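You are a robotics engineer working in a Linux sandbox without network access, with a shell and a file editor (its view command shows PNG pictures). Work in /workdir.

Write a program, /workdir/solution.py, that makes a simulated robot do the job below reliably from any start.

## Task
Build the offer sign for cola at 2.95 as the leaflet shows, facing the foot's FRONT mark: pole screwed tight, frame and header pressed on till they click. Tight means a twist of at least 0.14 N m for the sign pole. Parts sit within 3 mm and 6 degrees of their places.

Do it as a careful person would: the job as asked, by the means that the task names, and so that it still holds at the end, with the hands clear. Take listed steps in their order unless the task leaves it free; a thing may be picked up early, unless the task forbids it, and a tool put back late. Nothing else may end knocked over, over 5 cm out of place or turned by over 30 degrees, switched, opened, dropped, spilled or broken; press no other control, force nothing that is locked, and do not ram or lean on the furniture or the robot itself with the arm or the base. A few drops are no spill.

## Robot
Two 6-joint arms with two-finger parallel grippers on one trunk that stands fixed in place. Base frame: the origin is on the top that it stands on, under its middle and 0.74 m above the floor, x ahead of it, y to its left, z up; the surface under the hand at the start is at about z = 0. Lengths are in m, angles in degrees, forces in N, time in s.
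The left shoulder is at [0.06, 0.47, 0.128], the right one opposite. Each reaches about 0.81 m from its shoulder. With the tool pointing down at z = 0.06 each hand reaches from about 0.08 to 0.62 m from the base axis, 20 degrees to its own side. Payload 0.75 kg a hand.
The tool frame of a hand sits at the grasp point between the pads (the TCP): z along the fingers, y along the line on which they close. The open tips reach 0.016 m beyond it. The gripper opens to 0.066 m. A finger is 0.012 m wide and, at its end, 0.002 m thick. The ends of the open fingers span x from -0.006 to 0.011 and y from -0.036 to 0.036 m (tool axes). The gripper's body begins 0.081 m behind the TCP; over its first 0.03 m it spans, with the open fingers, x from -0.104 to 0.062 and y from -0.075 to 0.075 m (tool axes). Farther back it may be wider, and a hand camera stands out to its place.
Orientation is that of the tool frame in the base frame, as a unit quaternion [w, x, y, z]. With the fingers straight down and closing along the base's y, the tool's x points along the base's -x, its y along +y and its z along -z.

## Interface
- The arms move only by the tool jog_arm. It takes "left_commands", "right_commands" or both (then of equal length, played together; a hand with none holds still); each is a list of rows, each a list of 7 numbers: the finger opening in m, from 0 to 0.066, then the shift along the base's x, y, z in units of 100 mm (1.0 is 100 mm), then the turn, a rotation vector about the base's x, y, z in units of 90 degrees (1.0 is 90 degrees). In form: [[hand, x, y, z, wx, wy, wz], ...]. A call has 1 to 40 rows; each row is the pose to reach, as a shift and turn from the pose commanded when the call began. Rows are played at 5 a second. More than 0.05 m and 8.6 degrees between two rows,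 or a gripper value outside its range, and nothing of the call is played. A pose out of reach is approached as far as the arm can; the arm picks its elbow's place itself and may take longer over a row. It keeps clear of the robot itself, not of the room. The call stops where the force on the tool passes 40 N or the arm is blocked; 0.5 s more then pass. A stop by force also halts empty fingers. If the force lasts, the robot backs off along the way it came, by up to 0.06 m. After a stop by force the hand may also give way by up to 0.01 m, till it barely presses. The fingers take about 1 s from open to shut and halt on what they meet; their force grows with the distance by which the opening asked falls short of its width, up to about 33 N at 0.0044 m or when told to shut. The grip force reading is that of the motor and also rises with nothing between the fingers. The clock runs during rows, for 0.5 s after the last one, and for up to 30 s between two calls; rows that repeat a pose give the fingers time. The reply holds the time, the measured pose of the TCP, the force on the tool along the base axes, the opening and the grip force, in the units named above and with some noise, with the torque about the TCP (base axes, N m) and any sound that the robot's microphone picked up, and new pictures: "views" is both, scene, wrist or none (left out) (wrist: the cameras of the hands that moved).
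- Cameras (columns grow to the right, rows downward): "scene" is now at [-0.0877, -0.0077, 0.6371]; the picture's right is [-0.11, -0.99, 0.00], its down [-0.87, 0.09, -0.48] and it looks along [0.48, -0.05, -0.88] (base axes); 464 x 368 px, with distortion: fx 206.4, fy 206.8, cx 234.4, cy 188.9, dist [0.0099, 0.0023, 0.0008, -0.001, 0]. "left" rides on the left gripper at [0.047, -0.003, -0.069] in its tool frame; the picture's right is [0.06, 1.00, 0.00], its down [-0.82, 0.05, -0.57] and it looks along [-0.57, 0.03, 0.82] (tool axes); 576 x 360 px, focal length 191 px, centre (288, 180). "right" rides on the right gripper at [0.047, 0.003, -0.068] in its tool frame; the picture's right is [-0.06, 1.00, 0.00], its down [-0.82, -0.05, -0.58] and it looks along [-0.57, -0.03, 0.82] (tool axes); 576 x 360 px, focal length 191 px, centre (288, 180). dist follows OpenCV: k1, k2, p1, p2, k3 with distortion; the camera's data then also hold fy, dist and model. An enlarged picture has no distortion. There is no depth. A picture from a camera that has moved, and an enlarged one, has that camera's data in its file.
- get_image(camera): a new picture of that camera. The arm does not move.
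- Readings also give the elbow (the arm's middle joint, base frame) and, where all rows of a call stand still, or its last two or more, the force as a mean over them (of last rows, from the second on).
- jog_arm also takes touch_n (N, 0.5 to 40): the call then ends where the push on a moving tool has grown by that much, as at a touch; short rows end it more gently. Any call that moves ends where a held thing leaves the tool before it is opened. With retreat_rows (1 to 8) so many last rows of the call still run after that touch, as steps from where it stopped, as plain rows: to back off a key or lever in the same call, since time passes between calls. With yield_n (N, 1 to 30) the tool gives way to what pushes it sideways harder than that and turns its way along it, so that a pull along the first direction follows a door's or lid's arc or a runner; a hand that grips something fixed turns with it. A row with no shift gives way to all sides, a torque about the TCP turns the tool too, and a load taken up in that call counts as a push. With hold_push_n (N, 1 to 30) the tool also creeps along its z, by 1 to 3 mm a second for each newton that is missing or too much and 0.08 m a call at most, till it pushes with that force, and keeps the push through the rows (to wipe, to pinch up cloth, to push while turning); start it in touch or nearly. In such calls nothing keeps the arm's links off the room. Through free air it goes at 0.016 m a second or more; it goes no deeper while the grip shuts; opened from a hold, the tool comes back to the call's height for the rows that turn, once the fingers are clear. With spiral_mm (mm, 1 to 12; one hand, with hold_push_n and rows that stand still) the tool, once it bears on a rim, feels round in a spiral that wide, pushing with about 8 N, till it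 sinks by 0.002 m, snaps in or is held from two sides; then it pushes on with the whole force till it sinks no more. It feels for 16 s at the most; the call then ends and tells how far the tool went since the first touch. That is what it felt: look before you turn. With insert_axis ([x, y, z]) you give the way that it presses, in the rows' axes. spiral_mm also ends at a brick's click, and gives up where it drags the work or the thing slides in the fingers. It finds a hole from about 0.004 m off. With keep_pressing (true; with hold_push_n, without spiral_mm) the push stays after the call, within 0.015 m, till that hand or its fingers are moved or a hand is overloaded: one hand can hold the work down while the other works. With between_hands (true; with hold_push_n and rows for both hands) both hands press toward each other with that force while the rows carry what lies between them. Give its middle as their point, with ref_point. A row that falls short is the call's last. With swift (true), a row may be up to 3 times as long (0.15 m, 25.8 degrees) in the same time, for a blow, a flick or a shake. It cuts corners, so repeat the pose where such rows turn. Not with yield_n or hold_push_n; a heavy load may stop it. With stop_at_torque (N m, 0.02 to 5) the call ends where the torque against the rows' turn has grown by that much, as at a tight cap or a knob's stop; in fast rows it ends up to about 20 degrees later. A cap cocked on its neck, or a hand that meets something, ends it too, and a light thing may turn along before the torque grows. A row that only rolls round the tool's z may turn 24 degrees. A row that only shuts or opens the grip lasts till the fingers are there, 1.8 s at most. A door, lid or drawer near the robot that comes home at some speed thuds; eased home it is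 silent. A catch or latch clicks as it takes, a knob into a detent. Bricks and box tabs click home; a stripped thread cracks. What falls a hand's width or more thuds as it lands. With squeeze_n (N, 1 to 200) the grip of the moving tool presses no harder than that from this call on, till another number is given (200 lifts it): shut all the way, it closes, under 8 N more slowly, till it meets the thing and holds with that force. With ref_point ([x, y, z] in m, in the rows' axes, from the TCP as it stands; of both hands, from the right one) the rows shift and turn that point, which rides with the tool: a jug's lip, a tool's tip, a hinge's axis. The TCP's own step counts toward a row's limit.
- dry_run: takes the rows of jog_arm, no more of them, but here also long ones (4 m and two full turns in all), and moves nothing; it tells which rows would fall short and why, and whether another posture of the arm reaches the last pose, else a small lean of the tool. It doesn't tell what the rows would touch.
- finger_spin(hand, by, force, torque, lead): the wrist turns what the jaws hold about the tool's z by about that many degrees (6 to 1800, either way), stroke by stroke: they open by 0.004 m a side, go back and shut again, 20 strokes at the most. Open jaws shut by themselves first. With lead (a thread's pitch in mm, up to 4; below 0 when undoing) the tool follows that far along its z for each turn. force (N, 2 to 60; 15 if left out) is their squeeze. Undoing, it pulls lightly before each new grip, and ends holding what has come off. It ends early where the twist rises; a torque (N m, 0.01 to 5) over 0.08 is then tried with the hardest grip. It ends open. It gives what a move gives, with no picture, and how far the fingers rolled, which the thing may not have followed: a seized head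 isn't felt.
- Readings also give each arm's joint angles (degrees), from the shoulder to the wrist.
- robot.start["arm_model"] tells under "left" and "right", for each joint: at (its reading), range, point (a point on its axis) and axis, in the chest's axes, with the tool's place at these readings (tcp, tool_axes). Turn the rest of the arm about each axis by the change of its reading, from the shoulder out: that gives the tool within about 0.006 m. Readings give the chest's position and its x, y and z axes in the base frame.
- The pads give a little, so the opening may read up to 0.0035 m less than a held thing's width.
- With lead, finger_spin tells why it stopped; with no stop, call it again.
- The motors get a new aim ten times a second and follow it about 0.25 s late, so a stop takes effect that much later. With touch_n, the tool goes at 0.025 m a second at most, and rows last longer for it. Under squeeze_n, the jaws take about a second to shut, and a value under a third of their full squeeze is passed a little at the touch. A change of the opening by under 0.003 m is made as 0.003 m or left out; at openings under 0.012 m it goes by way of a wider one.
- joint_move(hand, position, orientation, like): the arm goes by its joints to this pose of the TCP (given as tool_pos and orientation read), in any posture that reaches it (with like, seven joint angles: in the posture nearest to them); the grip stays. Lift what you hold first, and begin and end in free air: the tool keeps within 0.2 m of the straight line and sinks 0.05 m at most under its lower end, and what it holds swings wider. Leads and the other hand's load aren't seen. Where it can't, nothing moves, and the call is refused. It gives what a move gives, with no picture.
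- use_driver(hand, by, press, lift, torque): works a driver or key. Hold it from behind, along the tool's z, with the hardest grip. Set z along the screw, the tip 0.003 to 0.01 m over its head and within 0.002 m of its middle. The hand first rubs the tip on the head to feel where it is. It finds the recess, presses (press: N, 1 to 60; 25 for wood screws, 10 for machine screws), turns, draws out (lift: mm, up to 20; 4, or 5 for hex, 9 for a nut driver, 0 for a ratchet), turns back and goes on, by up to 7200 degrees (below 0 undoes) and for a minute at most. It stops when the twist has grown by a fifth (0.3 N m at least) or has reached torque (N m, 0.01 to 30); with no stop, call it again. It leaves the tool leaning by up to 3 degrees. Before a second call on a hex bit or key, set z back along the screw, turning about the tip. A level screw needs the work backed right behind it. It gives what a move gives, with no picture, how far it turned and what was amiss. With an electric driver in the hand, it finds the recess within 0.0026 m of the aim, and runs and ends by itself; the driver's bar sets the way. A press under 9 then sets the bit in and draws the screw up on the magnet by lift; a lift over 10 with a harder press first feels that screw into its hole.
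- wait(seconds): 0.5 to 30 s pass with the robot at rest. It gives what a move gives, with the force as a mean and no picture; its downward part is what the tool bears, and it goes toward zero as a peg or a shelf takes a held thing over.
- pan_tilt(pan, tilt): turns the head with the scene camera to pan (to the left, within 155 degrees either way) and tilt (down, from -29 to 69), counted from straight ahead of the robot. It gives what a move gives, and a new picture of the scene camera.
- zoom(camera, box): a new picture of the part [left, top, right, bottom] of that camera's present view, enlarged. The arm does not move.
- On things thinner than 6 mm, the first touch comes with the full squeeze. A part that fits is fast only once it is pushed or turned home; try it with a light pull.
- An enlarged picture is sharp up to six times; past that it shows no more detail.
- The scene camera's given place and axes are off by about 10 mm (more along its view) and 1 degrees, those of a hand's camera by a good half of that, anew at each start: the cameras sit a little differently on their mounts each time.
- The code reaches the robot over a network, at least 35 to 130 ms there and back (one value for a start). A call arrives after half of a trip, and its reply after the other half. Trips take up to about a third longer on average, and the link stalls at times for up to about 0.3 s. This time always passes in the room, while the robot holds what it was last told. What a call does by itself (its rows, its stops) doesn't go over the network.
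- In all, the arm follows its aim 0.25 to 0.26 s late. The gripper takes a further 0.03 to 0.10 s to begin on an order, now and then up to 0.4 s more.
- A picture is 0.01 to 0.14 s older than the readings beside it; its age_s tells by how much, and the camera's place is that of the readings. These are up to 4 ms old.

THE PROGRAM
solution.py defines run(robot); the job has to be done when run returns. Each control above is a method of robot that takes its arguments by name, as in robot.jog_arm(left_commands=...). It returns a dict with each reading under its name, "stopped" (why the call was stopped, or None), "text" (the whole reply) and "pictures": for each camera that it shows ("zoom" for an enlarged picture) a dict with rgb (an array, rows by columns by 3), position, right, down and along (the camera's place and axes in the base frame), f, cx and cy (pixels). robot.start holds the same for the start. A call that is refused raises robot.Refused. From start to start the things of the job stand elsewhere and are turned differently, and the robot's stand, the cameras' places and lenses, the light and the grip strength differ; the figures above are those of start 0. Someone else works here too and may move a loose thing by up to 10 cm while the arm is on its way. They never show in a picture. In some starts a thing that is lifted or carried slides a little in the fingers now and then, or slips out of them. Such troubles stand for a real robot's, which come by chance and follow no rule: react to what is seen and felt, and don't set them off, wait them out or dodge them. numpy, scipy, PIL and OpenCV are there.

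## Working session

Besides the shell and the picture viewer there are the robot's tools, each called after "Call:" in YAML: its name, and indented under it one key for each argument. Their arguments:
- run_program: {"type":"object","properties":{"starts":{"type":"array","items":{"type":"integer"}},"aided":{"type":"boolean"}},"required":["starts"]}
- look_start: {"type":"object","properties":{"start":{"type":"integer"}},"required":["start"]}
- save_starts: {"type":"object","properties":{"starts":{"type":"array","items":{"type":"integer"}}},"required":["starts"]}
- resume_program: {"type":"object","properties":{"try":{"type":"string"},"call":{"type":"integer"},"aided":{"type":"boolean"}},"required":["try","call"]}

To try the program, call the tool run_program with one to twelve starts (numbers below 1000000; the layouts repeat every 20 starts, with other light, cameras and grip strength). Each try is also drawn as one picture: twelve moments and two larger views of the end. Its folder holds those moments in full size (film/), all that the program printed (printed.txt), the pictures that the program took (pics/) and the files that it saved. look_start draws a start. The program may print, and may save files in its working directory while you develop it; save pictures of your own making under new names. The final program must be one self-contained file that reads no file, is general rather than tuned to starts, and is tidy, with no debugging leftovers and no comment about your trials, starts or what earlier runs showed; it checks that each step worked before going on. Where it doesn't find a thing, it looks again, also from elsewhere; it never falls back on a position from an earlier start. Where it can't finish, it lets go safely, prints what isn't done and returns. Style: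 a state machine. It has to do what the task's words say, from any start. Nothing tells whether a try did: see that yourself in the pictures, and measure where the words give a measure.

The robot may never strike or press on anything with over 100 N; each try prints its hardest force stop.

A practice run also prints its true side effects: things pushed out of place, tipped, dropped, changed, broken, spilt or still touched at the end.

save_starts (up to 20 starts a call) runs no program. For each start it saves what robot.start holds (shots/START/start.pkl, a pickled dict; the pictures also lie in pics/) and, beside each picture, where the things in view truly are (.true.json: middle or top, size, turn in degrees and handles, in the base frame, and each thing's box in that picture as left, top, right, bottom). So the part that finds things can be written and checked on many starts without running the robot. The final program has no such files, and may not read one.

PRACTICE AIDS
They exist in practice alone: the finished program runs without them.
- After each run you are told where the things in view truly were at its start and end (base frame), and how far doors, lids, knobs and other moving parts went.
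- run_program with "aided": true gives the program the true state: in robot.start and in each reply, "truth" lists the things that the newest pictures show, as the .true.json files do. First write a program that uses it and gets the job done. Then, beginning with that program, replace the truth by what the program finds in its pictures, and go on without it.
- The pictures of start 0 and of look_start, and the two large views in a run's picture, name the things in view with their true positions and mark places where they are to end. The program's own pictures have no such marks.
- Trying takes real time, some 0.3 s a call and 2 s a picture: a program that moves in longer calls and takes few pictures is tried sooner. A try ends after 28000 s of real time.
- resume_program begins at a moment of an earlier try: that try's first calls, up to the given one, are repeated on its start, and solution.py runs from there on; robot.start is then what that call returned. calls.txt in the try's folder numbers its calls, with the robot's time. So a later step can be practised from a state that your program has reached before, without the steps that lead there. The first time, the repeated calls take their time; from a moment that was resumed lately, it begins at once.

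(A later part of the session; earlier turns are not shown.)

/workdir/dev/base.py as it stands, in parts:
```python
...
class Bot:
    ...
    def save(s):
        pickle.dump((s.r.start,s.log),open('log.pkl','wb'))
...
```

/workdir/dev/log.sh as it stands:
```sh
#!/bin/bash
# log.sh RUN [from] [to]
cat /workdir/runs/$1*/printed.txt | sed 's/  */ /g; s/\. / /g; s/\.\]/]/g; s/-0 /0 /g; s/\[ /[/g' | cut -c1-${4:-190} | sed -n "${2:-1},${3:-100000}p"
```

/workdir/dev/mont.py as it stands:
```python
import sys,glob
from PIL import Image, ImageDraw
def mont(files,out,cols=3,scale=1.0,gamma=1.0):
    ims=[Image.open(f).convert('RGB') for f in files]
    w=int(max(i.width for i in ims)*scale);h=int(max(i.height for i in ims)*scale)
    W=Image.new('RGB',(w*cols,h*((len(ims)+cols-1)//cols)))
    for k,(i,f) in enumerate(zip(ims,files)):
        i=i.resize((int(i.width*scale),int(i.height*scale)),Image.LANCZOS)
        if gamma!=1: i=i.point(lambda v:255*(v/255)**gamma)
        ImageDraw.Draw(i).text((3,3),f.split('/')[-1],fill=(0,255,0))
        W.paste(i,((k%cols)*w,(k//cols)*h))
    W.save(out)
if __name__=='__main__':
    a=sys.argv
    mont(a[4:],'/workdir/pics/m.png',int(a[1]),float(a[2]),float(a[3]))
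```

```bash
cd /workdir && cat > dev/dsum.sh <<'E'
#!/bin/bash
dev/log.sh $1 1 100000 ${2:-170} | grep -E "DROP|TRUTH|examined|Setback|SKIPPED|== (pick|hand_over|mount|check|give_up)|shut on|reads|Not done|built|straddle|heard: thud" | grep -v "Setback in mount: the .* arm was stopped" | sed 's/ cpu=[0-9]*//; s/ t=[0-9.]*//' | sed -n "${3:-1},${4:-1000}p"
E
chmod +x dev/dsum.sh; dev/dsum.sh 036_start112 150
```

```text
 #9 examined foot by scene: best 1.15 flipped 0.00 elsewhere 0.67 on None mid [163.7 -24.9 -6.8] z [0 0 1] y [0.6 0.8 0 ] cpu 3
 #11 examined holder by scene: best 1.04 flipped 0.68 elsewhere 0.31 on None mid [114.5 -250.9 8.7] z [0 0 1] y [1 -0.2 0 ] cpu 6
 #13 examined frame by scene: best 0.95 flipped 0.61 elsewhere 0.52 on None mid [240 209 8.3] z [1 0.2 -0.1] y [0.1 0 1 ] cpu 10
 #15 examined header by scene: best 1.26 flipped 0.66 elsewhere 0.00 on None mid [332.7 230.3 19.3] z [0 0 1] y [1 0 0] cpu 14
 #16 examined holder by scene: best 1.12 flipped 0.68 elsewhere 0.06 on None mid [115 -252.1 10.2] z [0 0 1] y [1 -0.2 0 ] cpu 17
 #19 examined pole by scene: best 0.70 flipped 0.19 elsewhere 0.32 on None mid [21.1 122.2 13 ] z [-0.6 0.8 -0.1] y [-0.8 -0.6 0 ] cpu 22
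== pick pole #20 left pad [0 0 44] z [0.9 0 -0.5] x [-0.5 0 -0.9] open 42
 #23 examined pole by left: best 0.62 flipped 0.00 elsewhere 0.34 on None mid [35.1 118.5 19.3] z [-0.6 0.8 -0.1] y [-0.8 -0.6 0 ] cpu 28
 #32 left shut on 20.5 force 32.5
== mount pole #35 left pad [1.4 -0.1 46.5] z [0.9 0 -0.5] x [-0.5 0 -0.9] open 42
 #45 DROP pole from [184.8 -4.6 101.5]
 #55 examined pole by scene: best 0.71 flipped 0.00 elsewhere 0.57 on None mid [212.3 92.1 12.4] z [-0.7 0.7 -0.1] y [-0.7 -0.7 0 ] cpu 45
 #55 TRUTH pole [221 88 13] yaw -150.0 tilt 95 found
== pick pole #55 left pad [0 0 9] z [1 0 0] x [0 0 1] open 49
 #58 examined pole by left: best 0.78 flipped 0.00 elsewhere 0.35 on None mid [215.5 92.8 12.6] z [-0.7 0.7 -0.1] y [-0.7 -0.7 0 ] cpu 51
 #67 left shut on 27.4 force 32.9
== hand_over pole #70 right pad [0 0 44] z [0 0 -1] x [0 -1 0] open 42
 #91 right shut on 20.5 force 32.7
== mount pole #96 right pad [0 -0.1 42.3] z [0 0 -1] x [0 -1 0] open 42
 #111 DROP pole from [185.9 -15.8 110.6]
 #120 examined pole by scene: best 0.76 flipped 0.00 elsewhere 0.35 on None mid [253.7 -58.5 23.9] z [0.8 -0.6 -0.1] y [0.6 0.8 0 ] cpu 71
 #120 TRUTH pole [244 -49 26] yaw 70.0 tilt 97 found
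== pick pole #120 right pad [0 0 9] z [1 0 0] x [0 0 -1] open 49
 #123 examined pole by right: best 0.76 flipped 0.00 elsewhere 0.28 on None mid [254.1 -57.3 24.2] z [0.8 -0.6 -0.1] y [0.6 0.8 0 ] cpu 77
 #132 right shut on 27.0 force 32.6
== hand_over pole #135 left pad [0 0 44] z [0 0 -1] x [0 -1 0] open 42
 #154 left shut on 20.9 force 33.3
== mount pole #159 left pad [0.3 -0.4 43.2] z [0 0 -1] x [0 -1 -0] open 42
 #204 right shut on 27.7 force 19.0
 #216 right shut on 27.7 force 19.6
 #225 right shut on 27.7 force 19.0
 #234 right shut on 27.4 force 19.0
 #244 right shut on 27.4 force 33.1
== check pole #247 
== pick frame #258 left pad [-65 14.2 9 ] z [0 -1 0] x [1 0 0] open 38
 #261 examined frame by left: best 1.04 flipped 0.72 elsewhere 0.69 on None mid [248.9 212.8 6.4] z [1 0.2 -0.1] y [0.1 0 1 ] cpu 102
 #274 left shut on 17.5 force 33.1
== hand_over frame #277 right pad [0 0 14] z [-0.2 0 -1 ] x [-1 0 0.2] open 44
 #294 right shut on 23.6 force 32.8
== mount frame #299 right pad [0.6 -0.1 12.8] z [-0.2 0 -1 ] x [-1 0 0.2] open 44
 #311 DROP frame from [174.8 -6.3 186.3]
 #331 examined frame by scene: best 0.57 flipped 0.26 elsewhere 0.50 on None mid [110.3 12.4 117.3] z [0.8 -0.5 0.2] y [0.5 0.8 0.2] cpu 193
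 #341 examined frame by left: best 0.00 flipped 0.00 elsewhere 0.00 on foot mid [181.9 -11.2 129 ] z [0 0 1] y [0.6 0.8 0 ] cpu 223
 #352 examined frame by left: best 0.68 flipped 0.00 elsewhere 0.27 on foot mid [172.5 -13.6 132.1] z [-0.1 0 1 ] y [0.8 0.6 0 ] cpu 264
 #352 TRUTH frame [107 43 89] yaw -38.0 tilt 31 found
== pick frame #353 right pad [0 0 14] z [-0.2 0 -1 ] x [-1 0 0.2] open 44
Setback in pick: the frame is not where it was.
 #375 examined frame by scene: best 0.71 flipped 0.29 elsewhere 0.56 on None mid [130.6 41.6 49.8] z [0.5 0.3 -0.8] y [0.3 0.8 0.5] cpu 360
 #375 TRUTH frame [107 43 89] yaw -38.0 tilt 31 found
== pick frame #375 left pad [-65 14.2 9 ] z [0 -1 0] x [1 0 0] open 38
 #378 examined frame by left: best 0.51 flipped 0.00 elsewhere 0.21 on None mid [110.8 34.1 93.7] z [-0.4 0.2 0.9] y [-0.7 -0.7 -0.1] cpu 367
Setback in pick: the frame is not where it was.
 #390 examined frame by scene: best 0.56 flipped 0.23 elsewhere 0.55 on None mid [104.3 17 117.1] z [0.8 -0.5 0.2] y [0.5 0.8 0.2] cpu 420
 #399 examined frame by left: best 0.00 flipped 0.00 elsewhere 0.00 on foot mid [182.2 -11.3 129 ] z [0 0 1] y [0.6 0.8 0 ] cpu 446
 #408 examined frame by left: best 0.68 flipped 0.00 elsewhere 0.05 on foot mid [173.7 -14 133.7] z [-0.1 0 1 ] y [0.8 0.6 0 ] cpu 483
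 #408 TRUTH frame [107 43 89] yaw -38.0 tilt 31 found
== pick frame #409 right pad [0 0 14] z [-0.2 0 -1 ] x [-1 0 0.2] open 44
Setback in pick: the frame is not where it was.
 #417 examined frame by scene: best 0.98 flipped 0.54 elsewhere 0.38 on None mid [108.2 42.1 91.7] z [-0.4 0.3 0.9] y [0.6 0.8 0 ] cpu 494
 #417 TRUTH frame [107 43 89] yaw -38.0 tilt 31 found
== pick frame #417 left pad [0 0 14] z [-0.2 0 -1 ] x [1 0 -0.2] open 44
 #420 examined frame by left: best 0.96 flipped 0.78 elsewhere 0.51 on None mid [101.5 45.2 88.5] z [-0.4 0.3 0.8] y [0.6 0.8 0 ] cpu 502
 #429 left shut on 23.6 force 33.3
== mount frame #432 left pad [-3.2 0.1 13.9] z [-0.2 0 -1 ] x [1 0 -0.2] open 44
== check frame #462 
== pick cola #471 right pad [0 0 60] z [-0.3 0 -1 ] x [-1 0 0.3] open 24
 #484 right shut on 2.7 force 33.6
== mount cola #487 right pad [0.6 0 59.6] z [-0.3 0 -1 ] x [-1 0 0.3] open 24
 #501 DROP cola from [142.6 20.6 214.9]
 #510 examined cola by scene: best 0.93 flipped 0.93 elsewhere 0.10 on None mid [162.2 102.5 10.5] z [0.8 0.6 -0.2] y [0.1 0.2 1 ] cpu 523
 #510 TRUTH cola [161 104 10] yaw 38.0 tilt 87 found
== pick cola #510 left pad [0 4.5 33 ] z [0 -1 0] x [0 0 -1] open 66
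 #513 examined cola by left: best 1.03 flipped 0.95 elsewhere 0.00 on None mid [163.8 103.1 9.8] z [0.8 0.6 -0.2] y [0.1 0.2 1 ] cpu 530
 #514 left reads cola: False turned [0 0 0]
 #522 straddle off [-0.7 -0.2 -1.2 0.3 -0.3 -0.2] F [1.4, -4.1, -1.5]
 #524 straddle off [-0.9 0.6 -0.5 0.3 -0.4 0.1] F [1.4, 0.4, 2.2]
 #526 straddle off [0.2 -3 -1.8 0.3 -0.4 0 ] F [-2.6, 2.4, -0.1]
 #528 straddle off [-1 -3.6 -2.5 0.9 0.2 0 ] F [-1.6, 2.4, 1.1]
 #530 left shut on 65.0 force 31.9
== hand_over cola #533 right pad [0 0 60] z [-0.3 0 -1 ] x [-1 0 0.3] open 24
 #541 right reads cola: True turned [-14.4 -65 -60.6]
Setback in choose: there is no way to bring the cola to its place.
Setback in choose: there is no way to bring the cola to its place.
Setback in choose: there is no way to bring the cola to its place.
Setback in choose: there is no way to bring the cola to its place.
Setback in choose: there is no way to bring the cola to its place.
== give_up cola #545 
SKIPPED cola
== pick two #551 right pad [0 0 60] z [0 0 -1] x [1 0 0] open 24
 #553 jog_arm stopped=None | heard: thud
 #564 right shut on 2.7 force 33.1
== mount two #567 right pad [1.8 0 59.4] z [0 0 -1] x [1 0 0] open 24
== check two #600 
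== pick nine #609 right pad [0 0 60] z [0 0 -1] x [1 0 0] open 24
 #623 right shut on 2.7 force 33.1
== mount nine #626 right pad [1.4 0 60.7] z [0 0 -1] x [1 0 0] open 24
 #640 DROP nine from [210.7 -33.4 243.7]
 #641 jog_arm stopped=None | heard: thud
 #669 examined nine by scene: best 0.52 flipped 0.48 elsewhere 0.45 on None mid [356.3 147.6 33.2] z [-0.7 -0.7 0.1] y [-0.3 0.1 -1 ] cpu 607
 #680 examined nine by left: best 0.84 flipped 0.77 elsewhere 0.77 on None mid [352.7 159.1 25.2] z [-0.1 -1 0.1] y [0.6 0 0.8] cpu 622
 #680 TRUTH nine [377 157 2] yaw 140.0 tilt 90 found
Setback in choose: there is no way to bring the nine to its place.
Setback in choose: there is no way to bring the nine to its place.
Setback in choose: there is no way to bring the nine to its place.
Setback in choose: there is no way to bring the nine to its place.
Setback in choose: there is no way to bring the nine to its place.
== give_up nine #682 
SKIPPED nine
== pick five #683 right pad [0 0 60] z [0 0 -1] x [1 0 0] open 24
 #695 right shut on 2.7 force 33.4
== mount five #698 right pad [1.6 0 61.3] z [0 0 -1] x [1 0 0] open 24
 #712 DROP five from [230.7 -50.7 226 ]
 #713 jog_arm stopped=None | heard: thud
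 #734 examined five by scene: best 0.51 flipped 0.00 elsewhere 0.41 on None mid [168.5 -301 61.2] z [-0.2 -1 0 ] y [1 -0.1 -0.1] cpu 666
 #743 examined five by left: best 0.11 flipped 0.11 elsewhere 0.00 on None mid [280.5 -131.4 5.1] z [-0.8 0.6 0 ] y [0 0 1] cpu 681
 #753 examined five by left: best 0.25 flipped 0.25 elsewhere 0.17 on None mid [299.9 -115.8 1.6] z [-0.8 0.6 0 ] y [0 0 1] cpu 698
 #758 examined five by left: best 0.00 flipped 0.00 elsewhere 0.00 on None mid [615.3 840.3 2.2] z [-0.9 -0.4 0 ] y [0 0 -1] cpu 704
 #764 examined five by left: best 0.00 flipped 0.00 elsewhere 0.00 on None mid [303.7 -140.6 2.2] z [1 -0.1 0 ] y [0 0 1] cpu 709
 #776 examined five by right: best 0.34 flipped 0.33 elsewhere 0.25 on None mid [319.8 -143.2 5 ] z [-0.9 0.5 -0.1] y [-0.1 0.1 1 ] cpu 727
 #782 examined five by right: best 0.91 flipped 0.00 elsewhere 0.59 on holder mid [136.5 -201.2 43 ] z [0 0 1] y [1 -0.2 0 ] cpu 744
 #782 TRUTH five [296 -137 33] yaw 152.0 tilt 180 found
== pick five #782 right pad [0 0 60] z [0 0 -1] x [1 0 0] open 24
Setback in pick: the five is not where it was.
 #816 examined five by scene: best 0.41 flipped 0.41 elsewhere 0.40 on None mid [117 -199.6 25.2] z [0.2 1 -0.1] y [0.1 0.1 1 ] cpu 794
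 #826 examined five by left: best 0.11 flipped 0.11 elsewhere 0.11 on None mid [284.5 -136.3 6.1] z [0.8 -0.6 0 ] y [0 0 1] cpu 805
 #837 examined five by left: best 0.22 flipped 0.22 elsewhere 0.19 on None mid [297.7 -113.4 1 ] z [0.8 -0.6 0 ] y [0 0 1] cpu 824
 #843 examined five by left: best 0.18 flipped 0.07 elsewhere 0.03 on None mid [616.2 741.6 -8.5] z [1 0.2 -0.1] y [0.1 0 1 ] cpu 836
 #848 examined five by left: best 0.00 flipped 0.00 elsewhere 0.00 on None mid [621.5 839.8 2.4] z [-0.9 -0.4 0 ] y [0 0 1] cpu 842
 #862 examined five by right: best 0.51 flipped 0.51 elsewhere 0.29 on None mid [619.1 -820.3 0.6] z [-1 0.1 0.1] y [-0.1 -0.1 -1 ] cpu 866
 #872 examined five by right: best 0.83 flipped 0.00 elsewhere 0.56 on holder mid [135.6 -201.2 42.6] z [0 0 1] y [1 -0.2 0 ] cpu 892
 #872 TRUTH five [296 -137 33] yaw 152.0 tilt 180 found
== pick five #872 right pad [0 0 60] z [0 0 -1] x [1 0 0] open 24
Setback in pick: the five is not where it was.
 #907 examined five by scene: best 0.57 flipped 0.56 elsewhere 0.51 on None mid [168.4 -300.1 45.4] z [0.1 1 0.1] y [-1 0.1 0.2] cpu 951
 #915 examined five by left: best 0.12 flipped 0.12 elsewhere 0.12 on None mid [272.7 -129.2 1.1] z [-0.8 0.6 -0.1] y [0 0 1] cpu 962
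 #925 examined five by left: best 0.22 flipped 0.22 elsewhere 0.13 on None mid [295 -112.2 2.6] z [-0.8 0.6 0 ] y [0 0 1] cpu 981
 #930 examined five by left: best 0.16 flipped 0.07 elsewhere 0.00 on None mid [608.8 734.5 -7.3] z [1 0.1 0 ] y [0 0 1] cpu 988
 #935 examined five by left: best 0.00 flipped 0.00 elsewhere 0.00 on None mid [681.2 810.1 2.2] z [-0.1 -1 0 ] y [0 0 1] cpu 993
 #947 examined five by right: best 0.52 flipped 0.51 elsewhere 0.33 on None mid [608 -819.8 2 ] z [1 0 -0] y [0 0.1 1 ] cpu 1013
 #958 examined five by right: best 0.82 flipped 0.00 elsewhere 0.55 on holder mid [135 -201.7 42.5] z [0 0 1] y [1 -0.2 0 ] cpu 1043
 #958 TRUTH five [296 -137 33] yaw 152.0 tilt 180 found
== pick five #958 right pad [0 0 60] z [0 0 -1] x [1 0 0] open 24
Setback in pick: the five is not where it was.
 #992 examined five by scene: best 0.53 flipped 0.52 elsewhere 0.47 on None mid [149 -205 25.9] z [0.2 1 -0.1] y [0 0.1 1 ] cpu 1101
 #1000 examined five by left: best 0.13 flipped 0.12 elsewhere 0.12 on None mid [293.4 -141.4 6.1] z [0.8 -0.6 0 ] y [0 0 -1] cpu 1113
 #1010 examined five by left: best 0.24 flipped 0.24 elsewhere 0.22 on None mid [294.1 -108.6 2.4] z [-0.8 0.6 0 ] y [0 0 1] cpu 1134
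 #1015 examined five by left: best 0.15 flipped 0.12 elsewhere 0.00 on None mid [609.2 736.5 -6.3] z [1 0 -0] y [0 0 1] cpu 1142
 #1020 examined five by left: best 0.00 flipped 0.00 elsewhere 0.00 on None mid [624.2 838.5 2.1] z [0.9 0.5 0 ] y [0 0 1] cpu 1148
 #1031 examined five by right: best 0.54 flipped 0.48 elsewhere 0.29 on None mid [603.4 -757.2 1.9] z [-0.6 0.8 0 ] y [0 0 1] cpu 1166
 #1040 examined five by right: best 0.66 flipped 0.00 elsewhere 0.55 on holder mid [135 -201.5 42.5] z [0 0 1] y [1 -0.2 0 ] cpu 1190
 #1040 TRUTH five [296 -137 33] yaw 152.0 tilt 180 found
== pick five #1040 right pad [0 0 60] z [0 0 -1] x [1 0 0] open 24
Setback in pick: the five is not where it was.
 #1072 examined five by scene: best 0.57 flipped 0.00 elsewhere 0.43 on None mid [168.5 -301.1 60.8] z [-0.2 -1 0 ] y [1 -0.1 -0.1] cpu 1242
 #1081 examined five by left: best 0.13 flipped 0.02 elsewhere 0.11 on None mid [296.4 -146.8 0.9] z [-0.8 0.6 0 ] y [0 0 -1] cpu 1256
 #1092 examined five by left: best 0.21 flipped 0.21 elsewhere 0.10 on None mid [302.4 -148.7 8 ] z [0.4 -0.9 0 ] y [0 0 1] cpu 1278
 #1098 examined five by left: best 0.18 flipped 0.05 elsewhere 0.04 on None mid [624.2 751.4 -12 ] z [1 0.2 -0.1] y [-0.1 0 -1 ] cpu 1289
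 #1104 examined five by left: best 0.00 flipped 0.00 elsewhere 0.00 on None mid [622.8 839.5 2.7] z [-0.8 -0.6 0 ] y [0 0 1] cpu 1296
 #1116 examined five by right: best 0.54 flipped 0.48 elsewhere 0.30 on None mid [603.2 -758.7 1.7] z [0.6 -0.8 0 ] y [0 0 1] cpu 1316
 #1124 examined five by right: best 0.90 flipped 0.00 elsewhere 0.59 on holder mid [134.9 -201.5 42.5] z [0 0 1] y [1 -0.2 0 ] cpu 1340
 #1124 TRUTH five [296 -137 33] yaw 152.0 tilt 180 found
== pick five #1124 right pad [0 0 60] z [0 0 -1] x [1 0 0] open 24
Setback in pick: the five is not where it was.
== give_up five #1135 
SKIPPED five
== pick header #1138 left pad [0 0 27] z [0.3 0 -1 ] x [1 0 0.3] open 36
 #1141 examined header by left: best 1.06 flipped 0.86 elsewhere 0.46 on None mid [338 235.4 19 ] z [0 0 1] y [1 0 -0] cpu 1344
 #1150 left shut on 14.8 force 32.3
== mount header #1153 left pad [0.2 0 26.3] z [0.3 0 -1 ] x [1 0 0.3] open 36
 #1167 DROP header from [185.8 -11 210.6]
 #1176 examined header by scene: best 1.21 flipped 0.00 elsewhere 0.88 on frame mid [185 -11.7 178.4] z [0 0 1] y [0.6 0.8 0 ] cpu 1355
 #1176 TRUTH header [181 -11 177] yaw -37.0 tilt 0 found
== pick header #1176 left pad [0 0 27] z [0.5 0 -0.9] x [0.9 0 0.5] open 36
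 #1191 left shut on 14.8 force 33.1
== check header #1198 
The sign is built.
```

```bash
cd /workdir && dev/dsum.sh 036_start114 140 | grep -v "examined .* best 0.[0-4]" | sed -n '7,200p' | cut -c1-135
```

```text
== pick pole #20 left pad [0 0 44] z [1 0 -0.3] x [-0.3 0 -1 ] open 42
 #23 examined pole by left: best 0.93 flipped 0.47 elsewhere 0.36 on None mid [241.4 195 11.9] z [-0.2 -1 -0.1] y [1 -0.2 0 ] cpu 28
 #32 left shut on 20.6 force 32.9
 #33 DROP pole from [245.1 190.4 49.6]
Setback in pick: the left arm was stopped.
 #46 examined pole by scene: best 0.67 flipped 0.37 elsewhere 0.47 on None mid [246.1 169.7 12.3] z [-0.1 -1 -0.1] y [-1 0.1 0 ] cpu 62
 #46 TRUTH pole [240 183 13] yaw -39.0 tilt 95 found
== pick pole #46 left pad [0 0 44] z [-1 0 -0.3] x [0.3 0 -1 ] open 42
 #49 examined pole by left: best 0.92 flipped 0.00 elsewhere 0.54 on None mid [245.3 173.5 11.7] z [-0.1 -1 -0.1] y [-1 0.1 0 ] cpu 67
 #63 left shut on 20.7 force 32.5
== mount pole #66 left pad [-0.4 0.1 43.4] z [-1 0 -0.3] x [0.3 0 -1 ] open 42
 #67 DROP pole from [200.2 153.9 57.2]
 #81 examined pole by scene: best 0.69 flipped 0.48 elsewhere 0.51 on None mid [157.5 137.6 13.2] z [-0.1 -1 -0.1] y [1 -0.1 0 ] cpu 10
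 #81 TRUTH pole [152 150 13] yaw 174.0 tilt 95 found
== pick pole #81 left pad [0 0 44] z [0.9 0 -0.5] x [-0.5 0 -0.9] open 42
 #84 examined pole by left: best 0.90 flipped 0.51 elsewhere 0.00 on None mid [158.8 139.8 10.3] z [-0.1 -1 -0.1] y [1 -0.1 0 ] cpu 107
 #93 left shut on 20.6 force 32.9
== mount pole #96 left pad [0.2 0 42.2] z [0.9 0 -0.5] x [-0.5 0 -0.9] open 42
 #145 left shut on 28.2 force 18.5
 #154 left shut on 27.5 force 18.0
 #163 left shut on 27.5 force 18.9
 #172 left shut on 27.5 force 19.1
 #182 left shut on 28.1 force 33.3
== check pole #185 
== pick frame #196 left pad [-65 14.2 9 ] z [0 -1 0] x [1 0 0] open 38
 #199 examined frame by left: best 1.04 flipped 0.59 elsewhere 0.71 on None mid [246.5 367.5 11.6] z [-0.9 0.4 -0.1] y [-0.1 0.1 1 ] cp
 #209 left shut on 17.3 force 33.1
Setback in pick: the left arm was stopped.
 #215 examined frame by scene: best 0.95 flipped 0.86 elsewhere 0.09 on None mid [235.5 370.7 6.3] z [-0.9 0.4 -0.2] y [-0.1 0.1 1 ] cp
 #215 TRUTH frame [236 369 8] yaw -115.0 tilt 99 found
== pick frame #215 left pad [-65 14.2 9 ] z [0 -1 0] x [1 0 0] open 38
 #218 examined frame by left: best 0.79 flipped 0.53 elsewhere 0.13 on None mid [240 371.3 7.5] z [-0.9 0.4 -0.1] y [-0.1 0.1 1 ] cpu 1
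 #226 left shut on 17.3 force 32.5
 #227 DROP frame from [239.4 376.9 26.7]
Setback in pick: the left arm was stopped.
 #234 examined frame by scene: best 0.94 flipped 0.83 elsewhere 0.08 on None mid [228.4 371.5 5.6] z [-0.9 0.4 -0.2] y [-0.1 0.1 1 ] cp
 #234 TRUTH frame [228 370 8] yaw -113.0 tilt 99 found
== pick frame #234 left pad [-65 14.2 9 ] z [0 -1 0] x [1 0 0] open 38
 #237 examined frame by left: best 0.85 flipped 0.59 elsewhere 0.57 on None mid [235.9 377.7 7.4] z [-0.9 0.4 -0.1] y [-0.1 0 1 ] cpu 1
 #245 left shut on 17.3 force 33.2
== hand_over frame #248 right pad [0 0 14] z [-0.2 0 -1 ] x [-1 0 0.2] open 44
 #270 right shut on 23.6 force 33.3
== mount frame #275 right pad [0.1 0 13.2] z [-0.2 0 -1 ] x [-1 0 0.2] open 44
== check frame #314 
== pick cola #323 right pad [26 0 59] z [-0.5 0 -0.9] x [-0.9 0 0.5] open 24
 #338 right shut on 2.7 force 33.2
== mount cola #341 right pad [26.5 0 60.1] z [-0.5 0 -0.9] x [-0.9 0 0.5] open 24
 #342 DROP cola from [297.7 -78.8 142.8]
 #343 jog_arm stopped=None | heard: thud
 #369 examined cola by scene: best 0.80 flipped 0.80 elsewhere 0.74 on None mid [355.7 -125 3.5] z [0.3 -0.9 0 ] y [0 0 1] cpu 265
 #369 TRUTH cola [348 -124 2] yaw 20.0 tilt 90 found
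== pick cola #369 right pad [0 4.5 33 ] z [0 -0.9 0.5] x [0 -0.5 -0.9] open 66
 #372 examined cola by right: best 0.89 flipped 0.81 elsewhere 0.65 on None mid [357.5 -125.2 2.9] z [0.3 -0.9 0 ] y [0 0 1] cpu 272
 #373 right reads cola: False turned [0 0 0]
 #382 straddle off [-0.5 -0.6 -2.3 -0.4 0.2 -0.1] F [-3.4, -5.3, 0.4]
 #384 straddle off [-0.8 1.1 -4.2 -0.4 0.4 0.3] F [-2.8, -2.9, 4.2]
 #386 straddle off [-2.3 1.6 -3.2 -0.7 0.4 0.8] F [6.5, 6.6, 2.5]
 #388 straddle off [-2.8 1.1 -6.2 -0.6 0.3 -0.1] F [3.8, 5.7, 4.9]
 #390 right shut on 64.8 force 31.9
== hand_over cola #393 left pad [0 0 60] z [-0.3 0 -1 ] x [-1 0 0.3] open 24
 #402 left reads cola: True turned [0 0 0]
 #416 left shut on 2.7 force 33.4
== mount cola #421 left pad [0.1 -0.1 59.9] z [-0.3 0 -1 ] x [-1 0 0.3] open 24
== check cola #458 
== pick two #467 right pad [0 0 60] z [-0.5 0 -0.9] x [0.9 0 -0.5] open 24
 #482 right shut on 2.7 force 32.8
 #483 DROP two from [215 -262.3 86.4]
Setback in pick: the right arm was stopped.
 #506 examined two by scene: best 0.60 flipped 0.60 elsewhere 0.51 on None mid [104.2 1010.6 3 ] z [0 1 -0] y [0.1 0 -1 ] cpu 329
 #515 examined two by left: best 0.58 flipped 0.39 elsewhere 0.00 on None mid [256.4 -128.4 21.2] z [-1 0.2 0 ] y [0.2 0.9 -0.4] cpu 34
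 #547 examined two by right: best 0.51 flipped 0.51 elsewhere 0.43 on None mid [226.8 -272 25.4] z [-0.2 -1 0 ] y [-0.1 0 1 ] cpu 410
 #554 TRUTH two [207 -264 87] yaw -103.0 tilt 1 NOT FOUND
Setback in survey: no camera shows the two.
 #566 examined two by scene: best 0.70 flipped 0.00 elsewhere 0.61 on None mid [176.7 -175.3 54.7] z [0.1 -0.1 -1 ] y [1 -0.2 0.1] cpu 
 #566 TRUTH two [207 -264 87] yaw -103.0 tilt 1 found
== pick two #566 right pad [0 0 6] z [0 0 1] x [-1 0 0] open 24
Setback in pick: the two is not where it was.
 #582 examined two by scene: best 0.71 flipped 0.00 elsewhere 0.53 on None mid [175.6 -174.7 54.7] z [0.1 -0.1 -1 ] y [1 -0.2 0.1] cpu 
 #582 TRUTH two [207 -264 87] yaw -103.0 tilt 1 found
== pick two #582 right pad [0 0 6] z [0 0 1] x [-1 0 0] open 24
Setback in pick: the two is not where it was.
 #596 examined two by scene: best 0.72 flipped 0.00 elsewhere 0.52 on None mid [174.8 -174.1 56.8] z [-0.1 0.1 1 ] y [-1 0.2 -0.1] cpu 
 #596 TRUTH two [207 -264 87] yaw -103.0 tilt 1 found
== pick two #596 left pad [0 0 60] z [-0.5 0 -0.9] x [0.9 0 -0.5] open 24
Setback in pick: the two is not where it was.
 #621 examined two by scene: best 0.76 flipped 0.00 elsewhere 0.60 on None mid [175.3 -174.5 54.7] z [0.1 -0.1 -1 ] y [-1 0.2 -0.1] cpu
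 #621 TRUTH two [207 -264 87] yaw -103.0 tilt 1 found
== pick two #621 right pad [0 0 6] z [0 0 1] x [1 0 0] open 24
 #624 examined two by right: best 0.55 flipped 0.00 elsewhere 0.00 on None mid [165.1 -175.5 53.8] z [0.3 -0.1 -1 ] y [-0.9 0.2 -0.3] c
Setback in pick: the two is not where it was.
 #643 examined two by scene: best 0.70 flipped 0.00 elsewhere 0.58 on None mid [175.1 -174.5 54.6] z [0.1 -0.1 -1 ] y [1 -0.2 0.1] cpu 
 #643 TRUTH two [207 -264 87] yaw -103.0 tilt 1 found
== pick two #643 right pad [0 0 6] z [0 0 1] x [-1 0 0] open 24
Setback in pick: the two is not where it was.
== give_up two #646 
SKIPPED two
== pick nine #649 right pad [0 0 60] z [-0.5 0 -0.9] x [0.9 0 -0.5] open 24
 #665 right shut on 2.7 force 33.8
== mount nine #668 right pad [0.5 -0.1 60.2] z [-0.5 0 -0.9] x [0.9 0 -0.5] open 24
 #683 DROP nine from [176.4 36.1 209.9]
 #693 examined nine by scene: best 0.94 flipped 0.00 elsewhere 0.34 on frame mid [177.7 39.6 133.2] z [0 0 1] y [0.1 -1 0 ] cpu 619
 #693 TRUTH nine [157 -234 43] yaw -103.0 tilt 0 found
== check nine #693 
== pick five #704 right pad [0 0 60] z [-0.5 0 -0.9] x [0.9 0 -0.5] open 24
 #718 right shut on 2.7 force 32.9
== mount five #721 right pad [-0.5 0 59.7] z [-0.5 0 -0.9] x [0.9 0 -0.5] open 24
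 #736 DROP five from [132 33.1 243.7]
 #737 jog_arm stopped=None | heard: thud
 #759 examined five by scene: best 0.51 flipped 0.50 elsewhere 0.50 on None mid [318.3 -33.3 9.8] z [-0.9 0.4 0.2] y [0.1 -0.2 1 ] cpu 
 #777 examined five by left: best 0.51 flipped 0.42 elsewhere 0.39 on None mid [270 -179.1 20.7] z [-0.2 -1 0 ] y [0 0 1] cpu 707
 #798 examined five by right: best 0.69 flipped 0.00 elsewhere 0.60 on holder mid [225.7 -173.3 41.4] z [-0.2 0 1 ] y [1 -0.2 0.2] cpu 
 #798 TRUTH five [229 -166 43] yaw -103.0 tilt 0 found
== pick five #798 right pad [0 0 60] z [-0.5 0 -0.9] x [0.9 0 -0.5] open 24
Setback in pick: the five is not where it was.
 #820 examined five by scene: best 0.56 flipped 0.56 elsewhere 0.51 on None mid [255.4 -185.9 34.3] z [0.2 1 0 ] y [-0.6 0.1 0.8] cpu 7
 #842 examined five by left: best 0.69 flipped 0.62 elsewhere 0.48 on None mid [294.2 -197.5 24.1] z [0 -1 -0.2] y [-0.4 0.2 -0.9] cpu 
 #842 TRUTH five [229 -166 43] yaw -103.0 tilt 0 found
== pick five #843 right pad [0 -4.5 33 ] z [0 1 0.3] x [0 -0.3 1 ] open 52
 #846 examined five by right: best 0.52 flipped 0.38 elsewhere 0.28 on None mid [300.1 -199.5 21.7] z [0.2 1 0 ] y [0.8 -0.2 0.5] cpu 8
Setback in pick: the five is not where it was.
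 #863 examined five by scene: best 0.52 flipped 0.52 elsewhere 0.52 on None mid [243.3 -170.9 31.8] z [0.2 1 0 ] y [-0.5 0.1 0.9] cpu 8
 #882 examined five by left: best 0.66 flipped 0.59 elsewhere 0.40 on None mid [291 -194.1 27.7] z [0.1 1 0.1] y [0.4 -0.2 0.9] cpu 914
 #882 TRUTH five [229 -166 43] yaw -103.0 tilt 0 found
== pick five #883 right pad [0 4.5 20 ] z [0 -1 0] x [0 0 -1] open 52
 #886 examined five by right: best 0.52 flipped 0.52 elsewhere 0.15 on None mid [300.4 -214.8 30 ] z [-0.2 -1 0 ] y [0.9 -0.2 0.4] cpu 
Setback in pick: the five is not where it was.
 #904 examined five by scene: best 0.52 flipped 0.52 elsewhere 0.40 on None mid [322.3 -33.9 4.9] z [-0.9 0.5 0.1] y [0 -0.1 1 ] cpu 96
 #914 examined five by left: best 0.52 flipped 0.44 elsewhere 0.27 on None mid [267.1 -178.1 22.9] z [-0.2 -1 0 ] y [0 0 1] cpu 982
 #942 examined five by right: best 0.71 flipped 0.00 elsewhere 0.58 on holder mid [227.9 -176.3 40.7] z [-0.2 0 1 ] y [1 -0.2 0.2] cpu 
 #942 TRUTH five [229 -166 43] yaw -103.0 tilt 0 found
== pick five #942 right pad [0 0 60] z [-0.3 0 -1 ] x [1 0 -0.3] open 24
Setback in pick: the five is not where it was.
 #964 examined five by scene: best 0.52 flipped 0.52 elsewhere 0.49 on None mid [317.6 -33 11.4] z [-0.9 0.4 0.2] y [0.1 -0.2 1 ] cpu 1
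 #1004 examined five by right: best 0.66 flipped 0.00 elsewhere 0.54 on holder mid [227.1 -173.2 41.4] z [-0.2 0 1 ] y [1 -0.2 0.2] cpu
 #1004 TRUTH five [229 -166 43] yaw -103.0 tilt 0 found
== pick five #1004 right pad [0 0 60] z [-0.3 0 -1 ] x [1 0 -0.3] open 24
Setback in pick: the five is not where it was.
== give_up five #1008 
SKIPPED five
== pick header #1011 left pad [0 0 27] z [0 0 -1] x [1 0 0] open 36
 #1014 examined header by left: best 1.06 flipped 0.85 elsewhere 0.40 on None mid [360 273 20.5] z [0 0 1] y [1 0.1 0 ] cpu 1166
 #1027 left shut on 15.0 force 32.9
== mount header #1030 left pad [-0.1 0 25.8] z [0 0 -1] x [1 0 -0] open 36
 #1031 DROP header from [236.8 49.6 227.4]
 #1032 jog_arm stopped=None | heard: thud, thud
 #1048 examined header by scene: best 0.83 flipped 0.83 elsewhere 0.47 on None mid [211.9 159.2 6.5] z [-0.2 -1 0 ] y [0 0 -1] cpu 1222
 #1048 TRUTH header [358 271 19] yaw -84.0 tilt 0 found
== pick header #1048 left pad [-45 -3.5 19 ] z [0 1 0] x [-1 0 0] open 58
 #1051 examined header by left: best 1.31 flipped 1.23 elsewhere 0.00 on None mid [208.6 159.4 9.6] z [-0.2 -1 0 ] y [0 0 -1] cpu 1230
 #1059 left shut on 37.1 force 32.7
== hand_over header #1062 right pad [0 0 27] z [-0.7 0 -0.7] x [-0.7 0 0.7] open 36
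 #1081 right shut on 15.0 force 33.0
== mount header #1086 right pad [0.8 -0.2 25.6] z [-0.7 0 -0.7] x [-0.7 0 0.7] open 36
== check header #1118 
The sign is built.
```

```bash
cd /workdir && ls runs/036_start114/chg*.png runs/036_start112/chg*.png | tr '\n' ' '; python3 dev/mont.py 1 1 1 runs/036_start114/chg_{48,74,35}*.png runs/036_start112/chg_{64,71}*.png 2>&1 | tail -1
```

```text
runs/036_start112/chg_053.png runs/036_start112/chg_1055.png runs/036_start112/chg_1175.png runs/036_start112/chg_119.png runs/036_start112/chg_319.png runs/036_start112/chg_360.png runs/036_start112/chg_381.png runs/036_start112/chg_416.png runs/036_start112/chg_509.png runs/036_start112/chg_647.png runs/036_start112/chg_720.png runs/036_start112/chg_798.png runs/036_start112/chg_888.png runs/036_start112/chg_974.png runs/036_start114/chg_039.png runs/036_start114/chg_073.png runs/036_start114/chg_1037.png runs/036_start114/chg_214.png runs/036_start114/chg_233.png runs/036_start114/chg_348.png runs/036_start114/chg_489.png runs/036_start114/chg_555.png runs/036_start114/chg_572.png runs/036_start114/chg_588.png runs/036_start114/chg_602.png runs/036_start114/chg_627.png runs/036_start114/chg_691.png runs/036_start114/chg_743.png runs/036_start114/chg_805.png runs/036_start114/chg_849.png runs/036_start114/chg_889.png runs/036_start114/chg_949.png FileNotFoundError: [Errno 2] No such file or directory: 'runs/036_start114/chg_35*.png'
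```

View /workdir/pics/m.png

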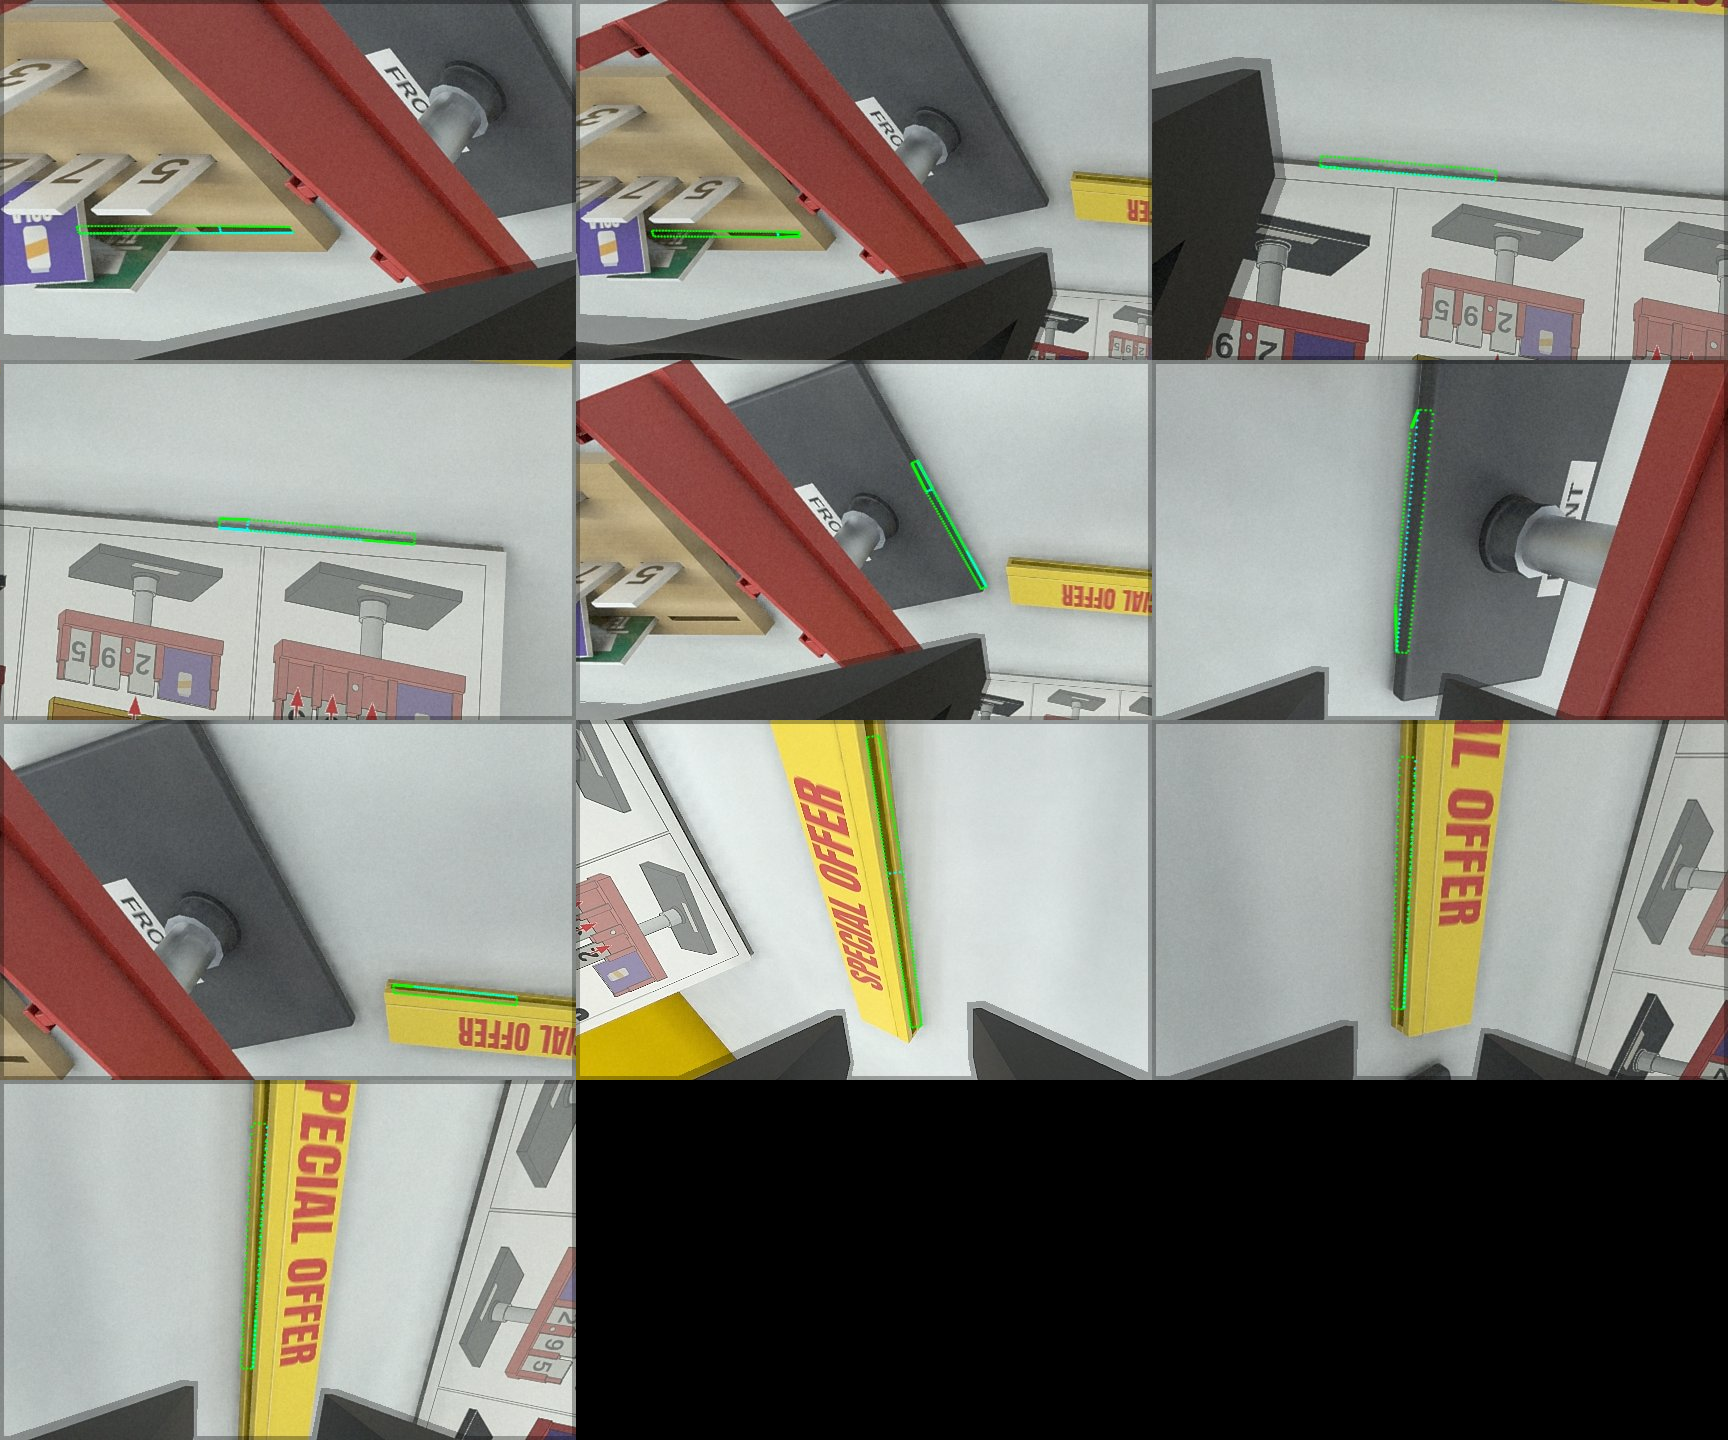

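```bash
cd /workdir && python3 dev/mont.py 1 1 1 runs/036_start114/chg_{489,743}.png runs/036_start112/chg_{647,720}.png
```

```text
(no output)
```

View /workdir/pics/m.png

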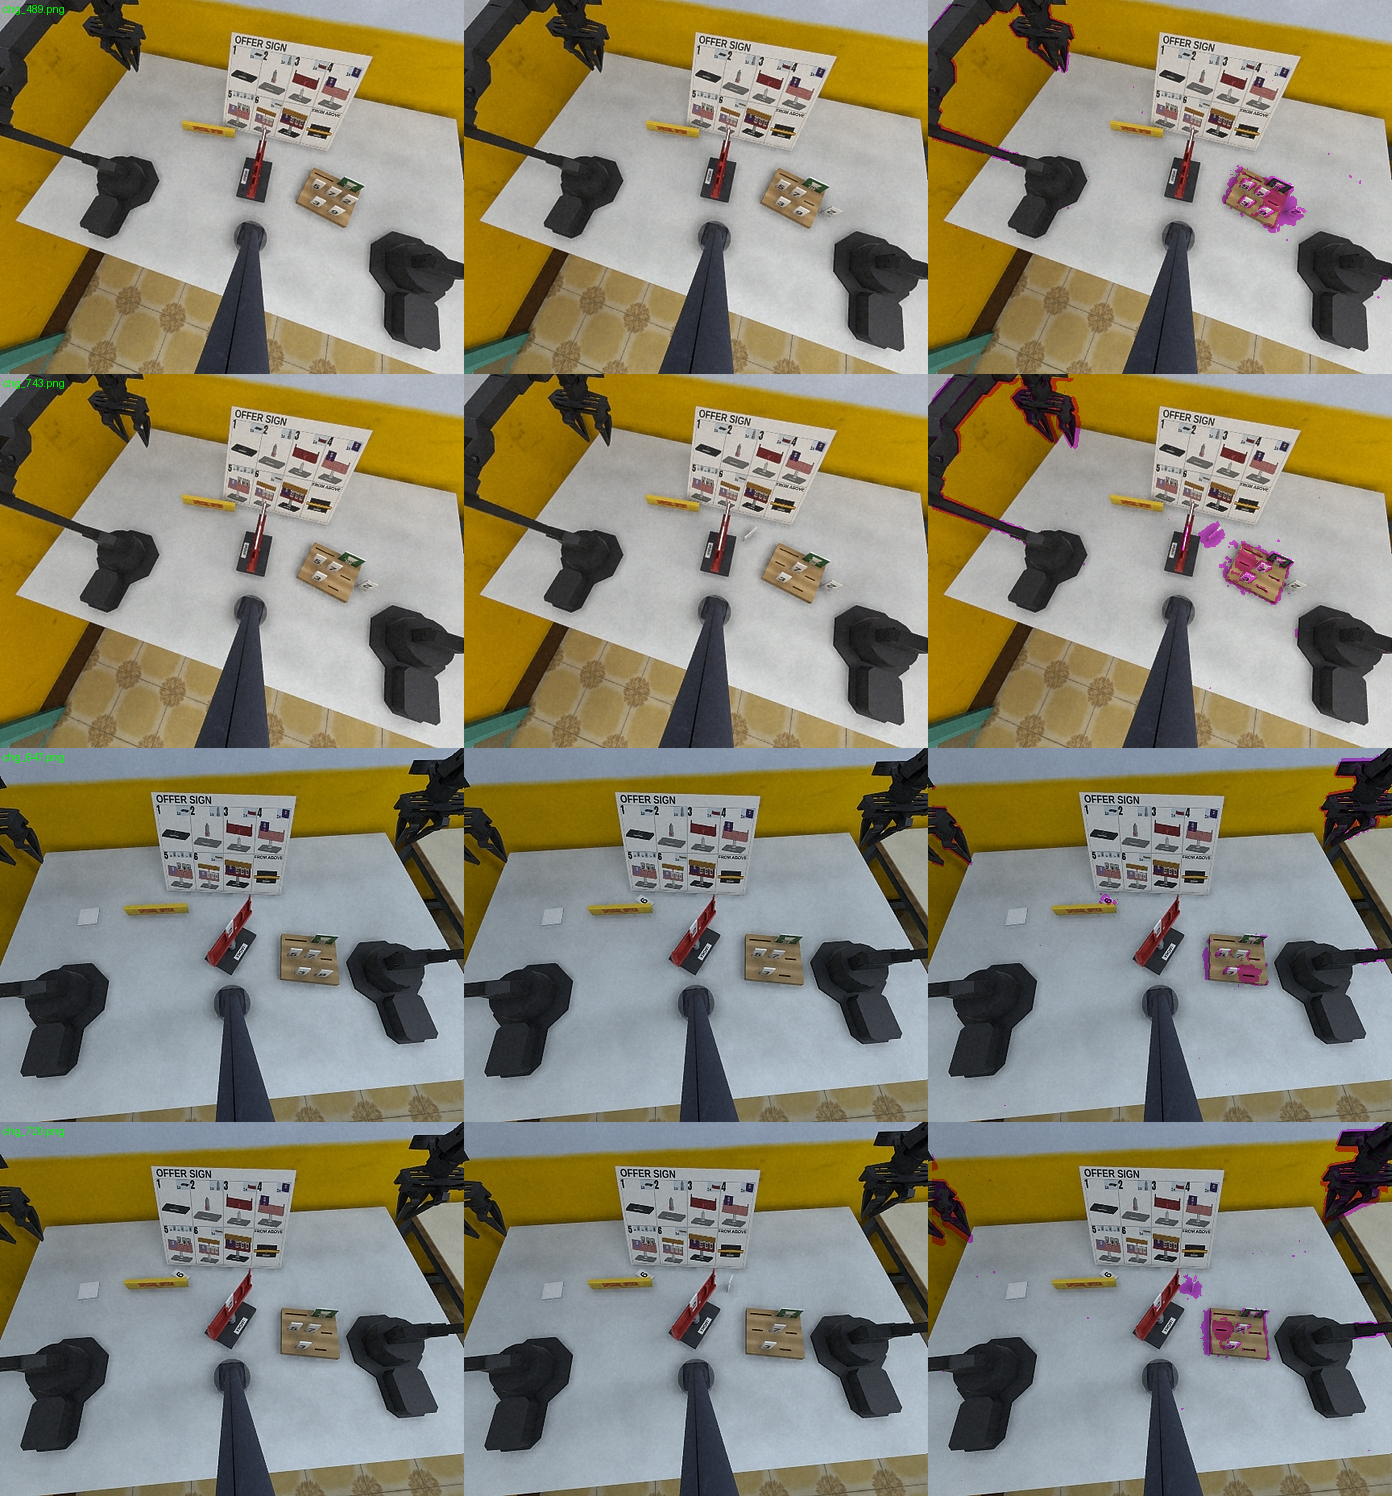

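```bash
cd /workdir && cat > dev/rum.py <<'E'
import sys
from PIL import Image, ImageDraw
cols=int(sys.argv[1]); sc=float(sys.argv[2]); ims=[]
for a in sys.argv[3:]:
    f,_,sel=a.partition(':'); i=Image.open(f); w=576 if i.height==360 else 464
    for k in range(i.width//w):
        if sel and str(k) not in sel.split(','): continue
        c=i.crop((k*w,0,k*w+w,i.height)); c=c.resize((int(w*sc),int(i.height*sc)),Image.LANCZOS); ImageDraw.Draw(c).text((3,3),f.split('/')[-1]+f':{k}',fill=(255,0,255)); ims.append(c)
w=max(i.width for i in ims);h=max(i.height for i in ims)
W=Image.new('RGB',(w*cols,h*((len(ims)+cols-1)//cols)))
for k,i in enumerate(ims): W.paste(i,(k%cols*w,k//cols*h))
W.save('/workdir/pics/m.png')
E
python3 dev/rum.py 4 0.7 runs/036_start112/rum_669*.jpg:0,1,2 runs/036_start112/rum_680*.jpg:0,1,2 runs/036_start112/rum_734*.jpg:0,1 runs/036_start114/rum_506*.jpg:0,1,2 runs/036_start114/rum_566*.jpg:0 runs/036_start114/rum_759*.jpg:0,1 runs/036_start112/rum_782*.jpg:0,1
```

```text
Traceback (most recent call last):
  File "/workdir/dev/rum.py", line 5, in <module>
    f,_,sel=a.partition(':'); i=Image.open(f); w=576 if i.height==360 else 464
                                ~~~~~~~~~~^^^
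FileNotFoundError: [Errno 2] No such file or directory: 'runs/036_start112/rum_669*.jpg'
```

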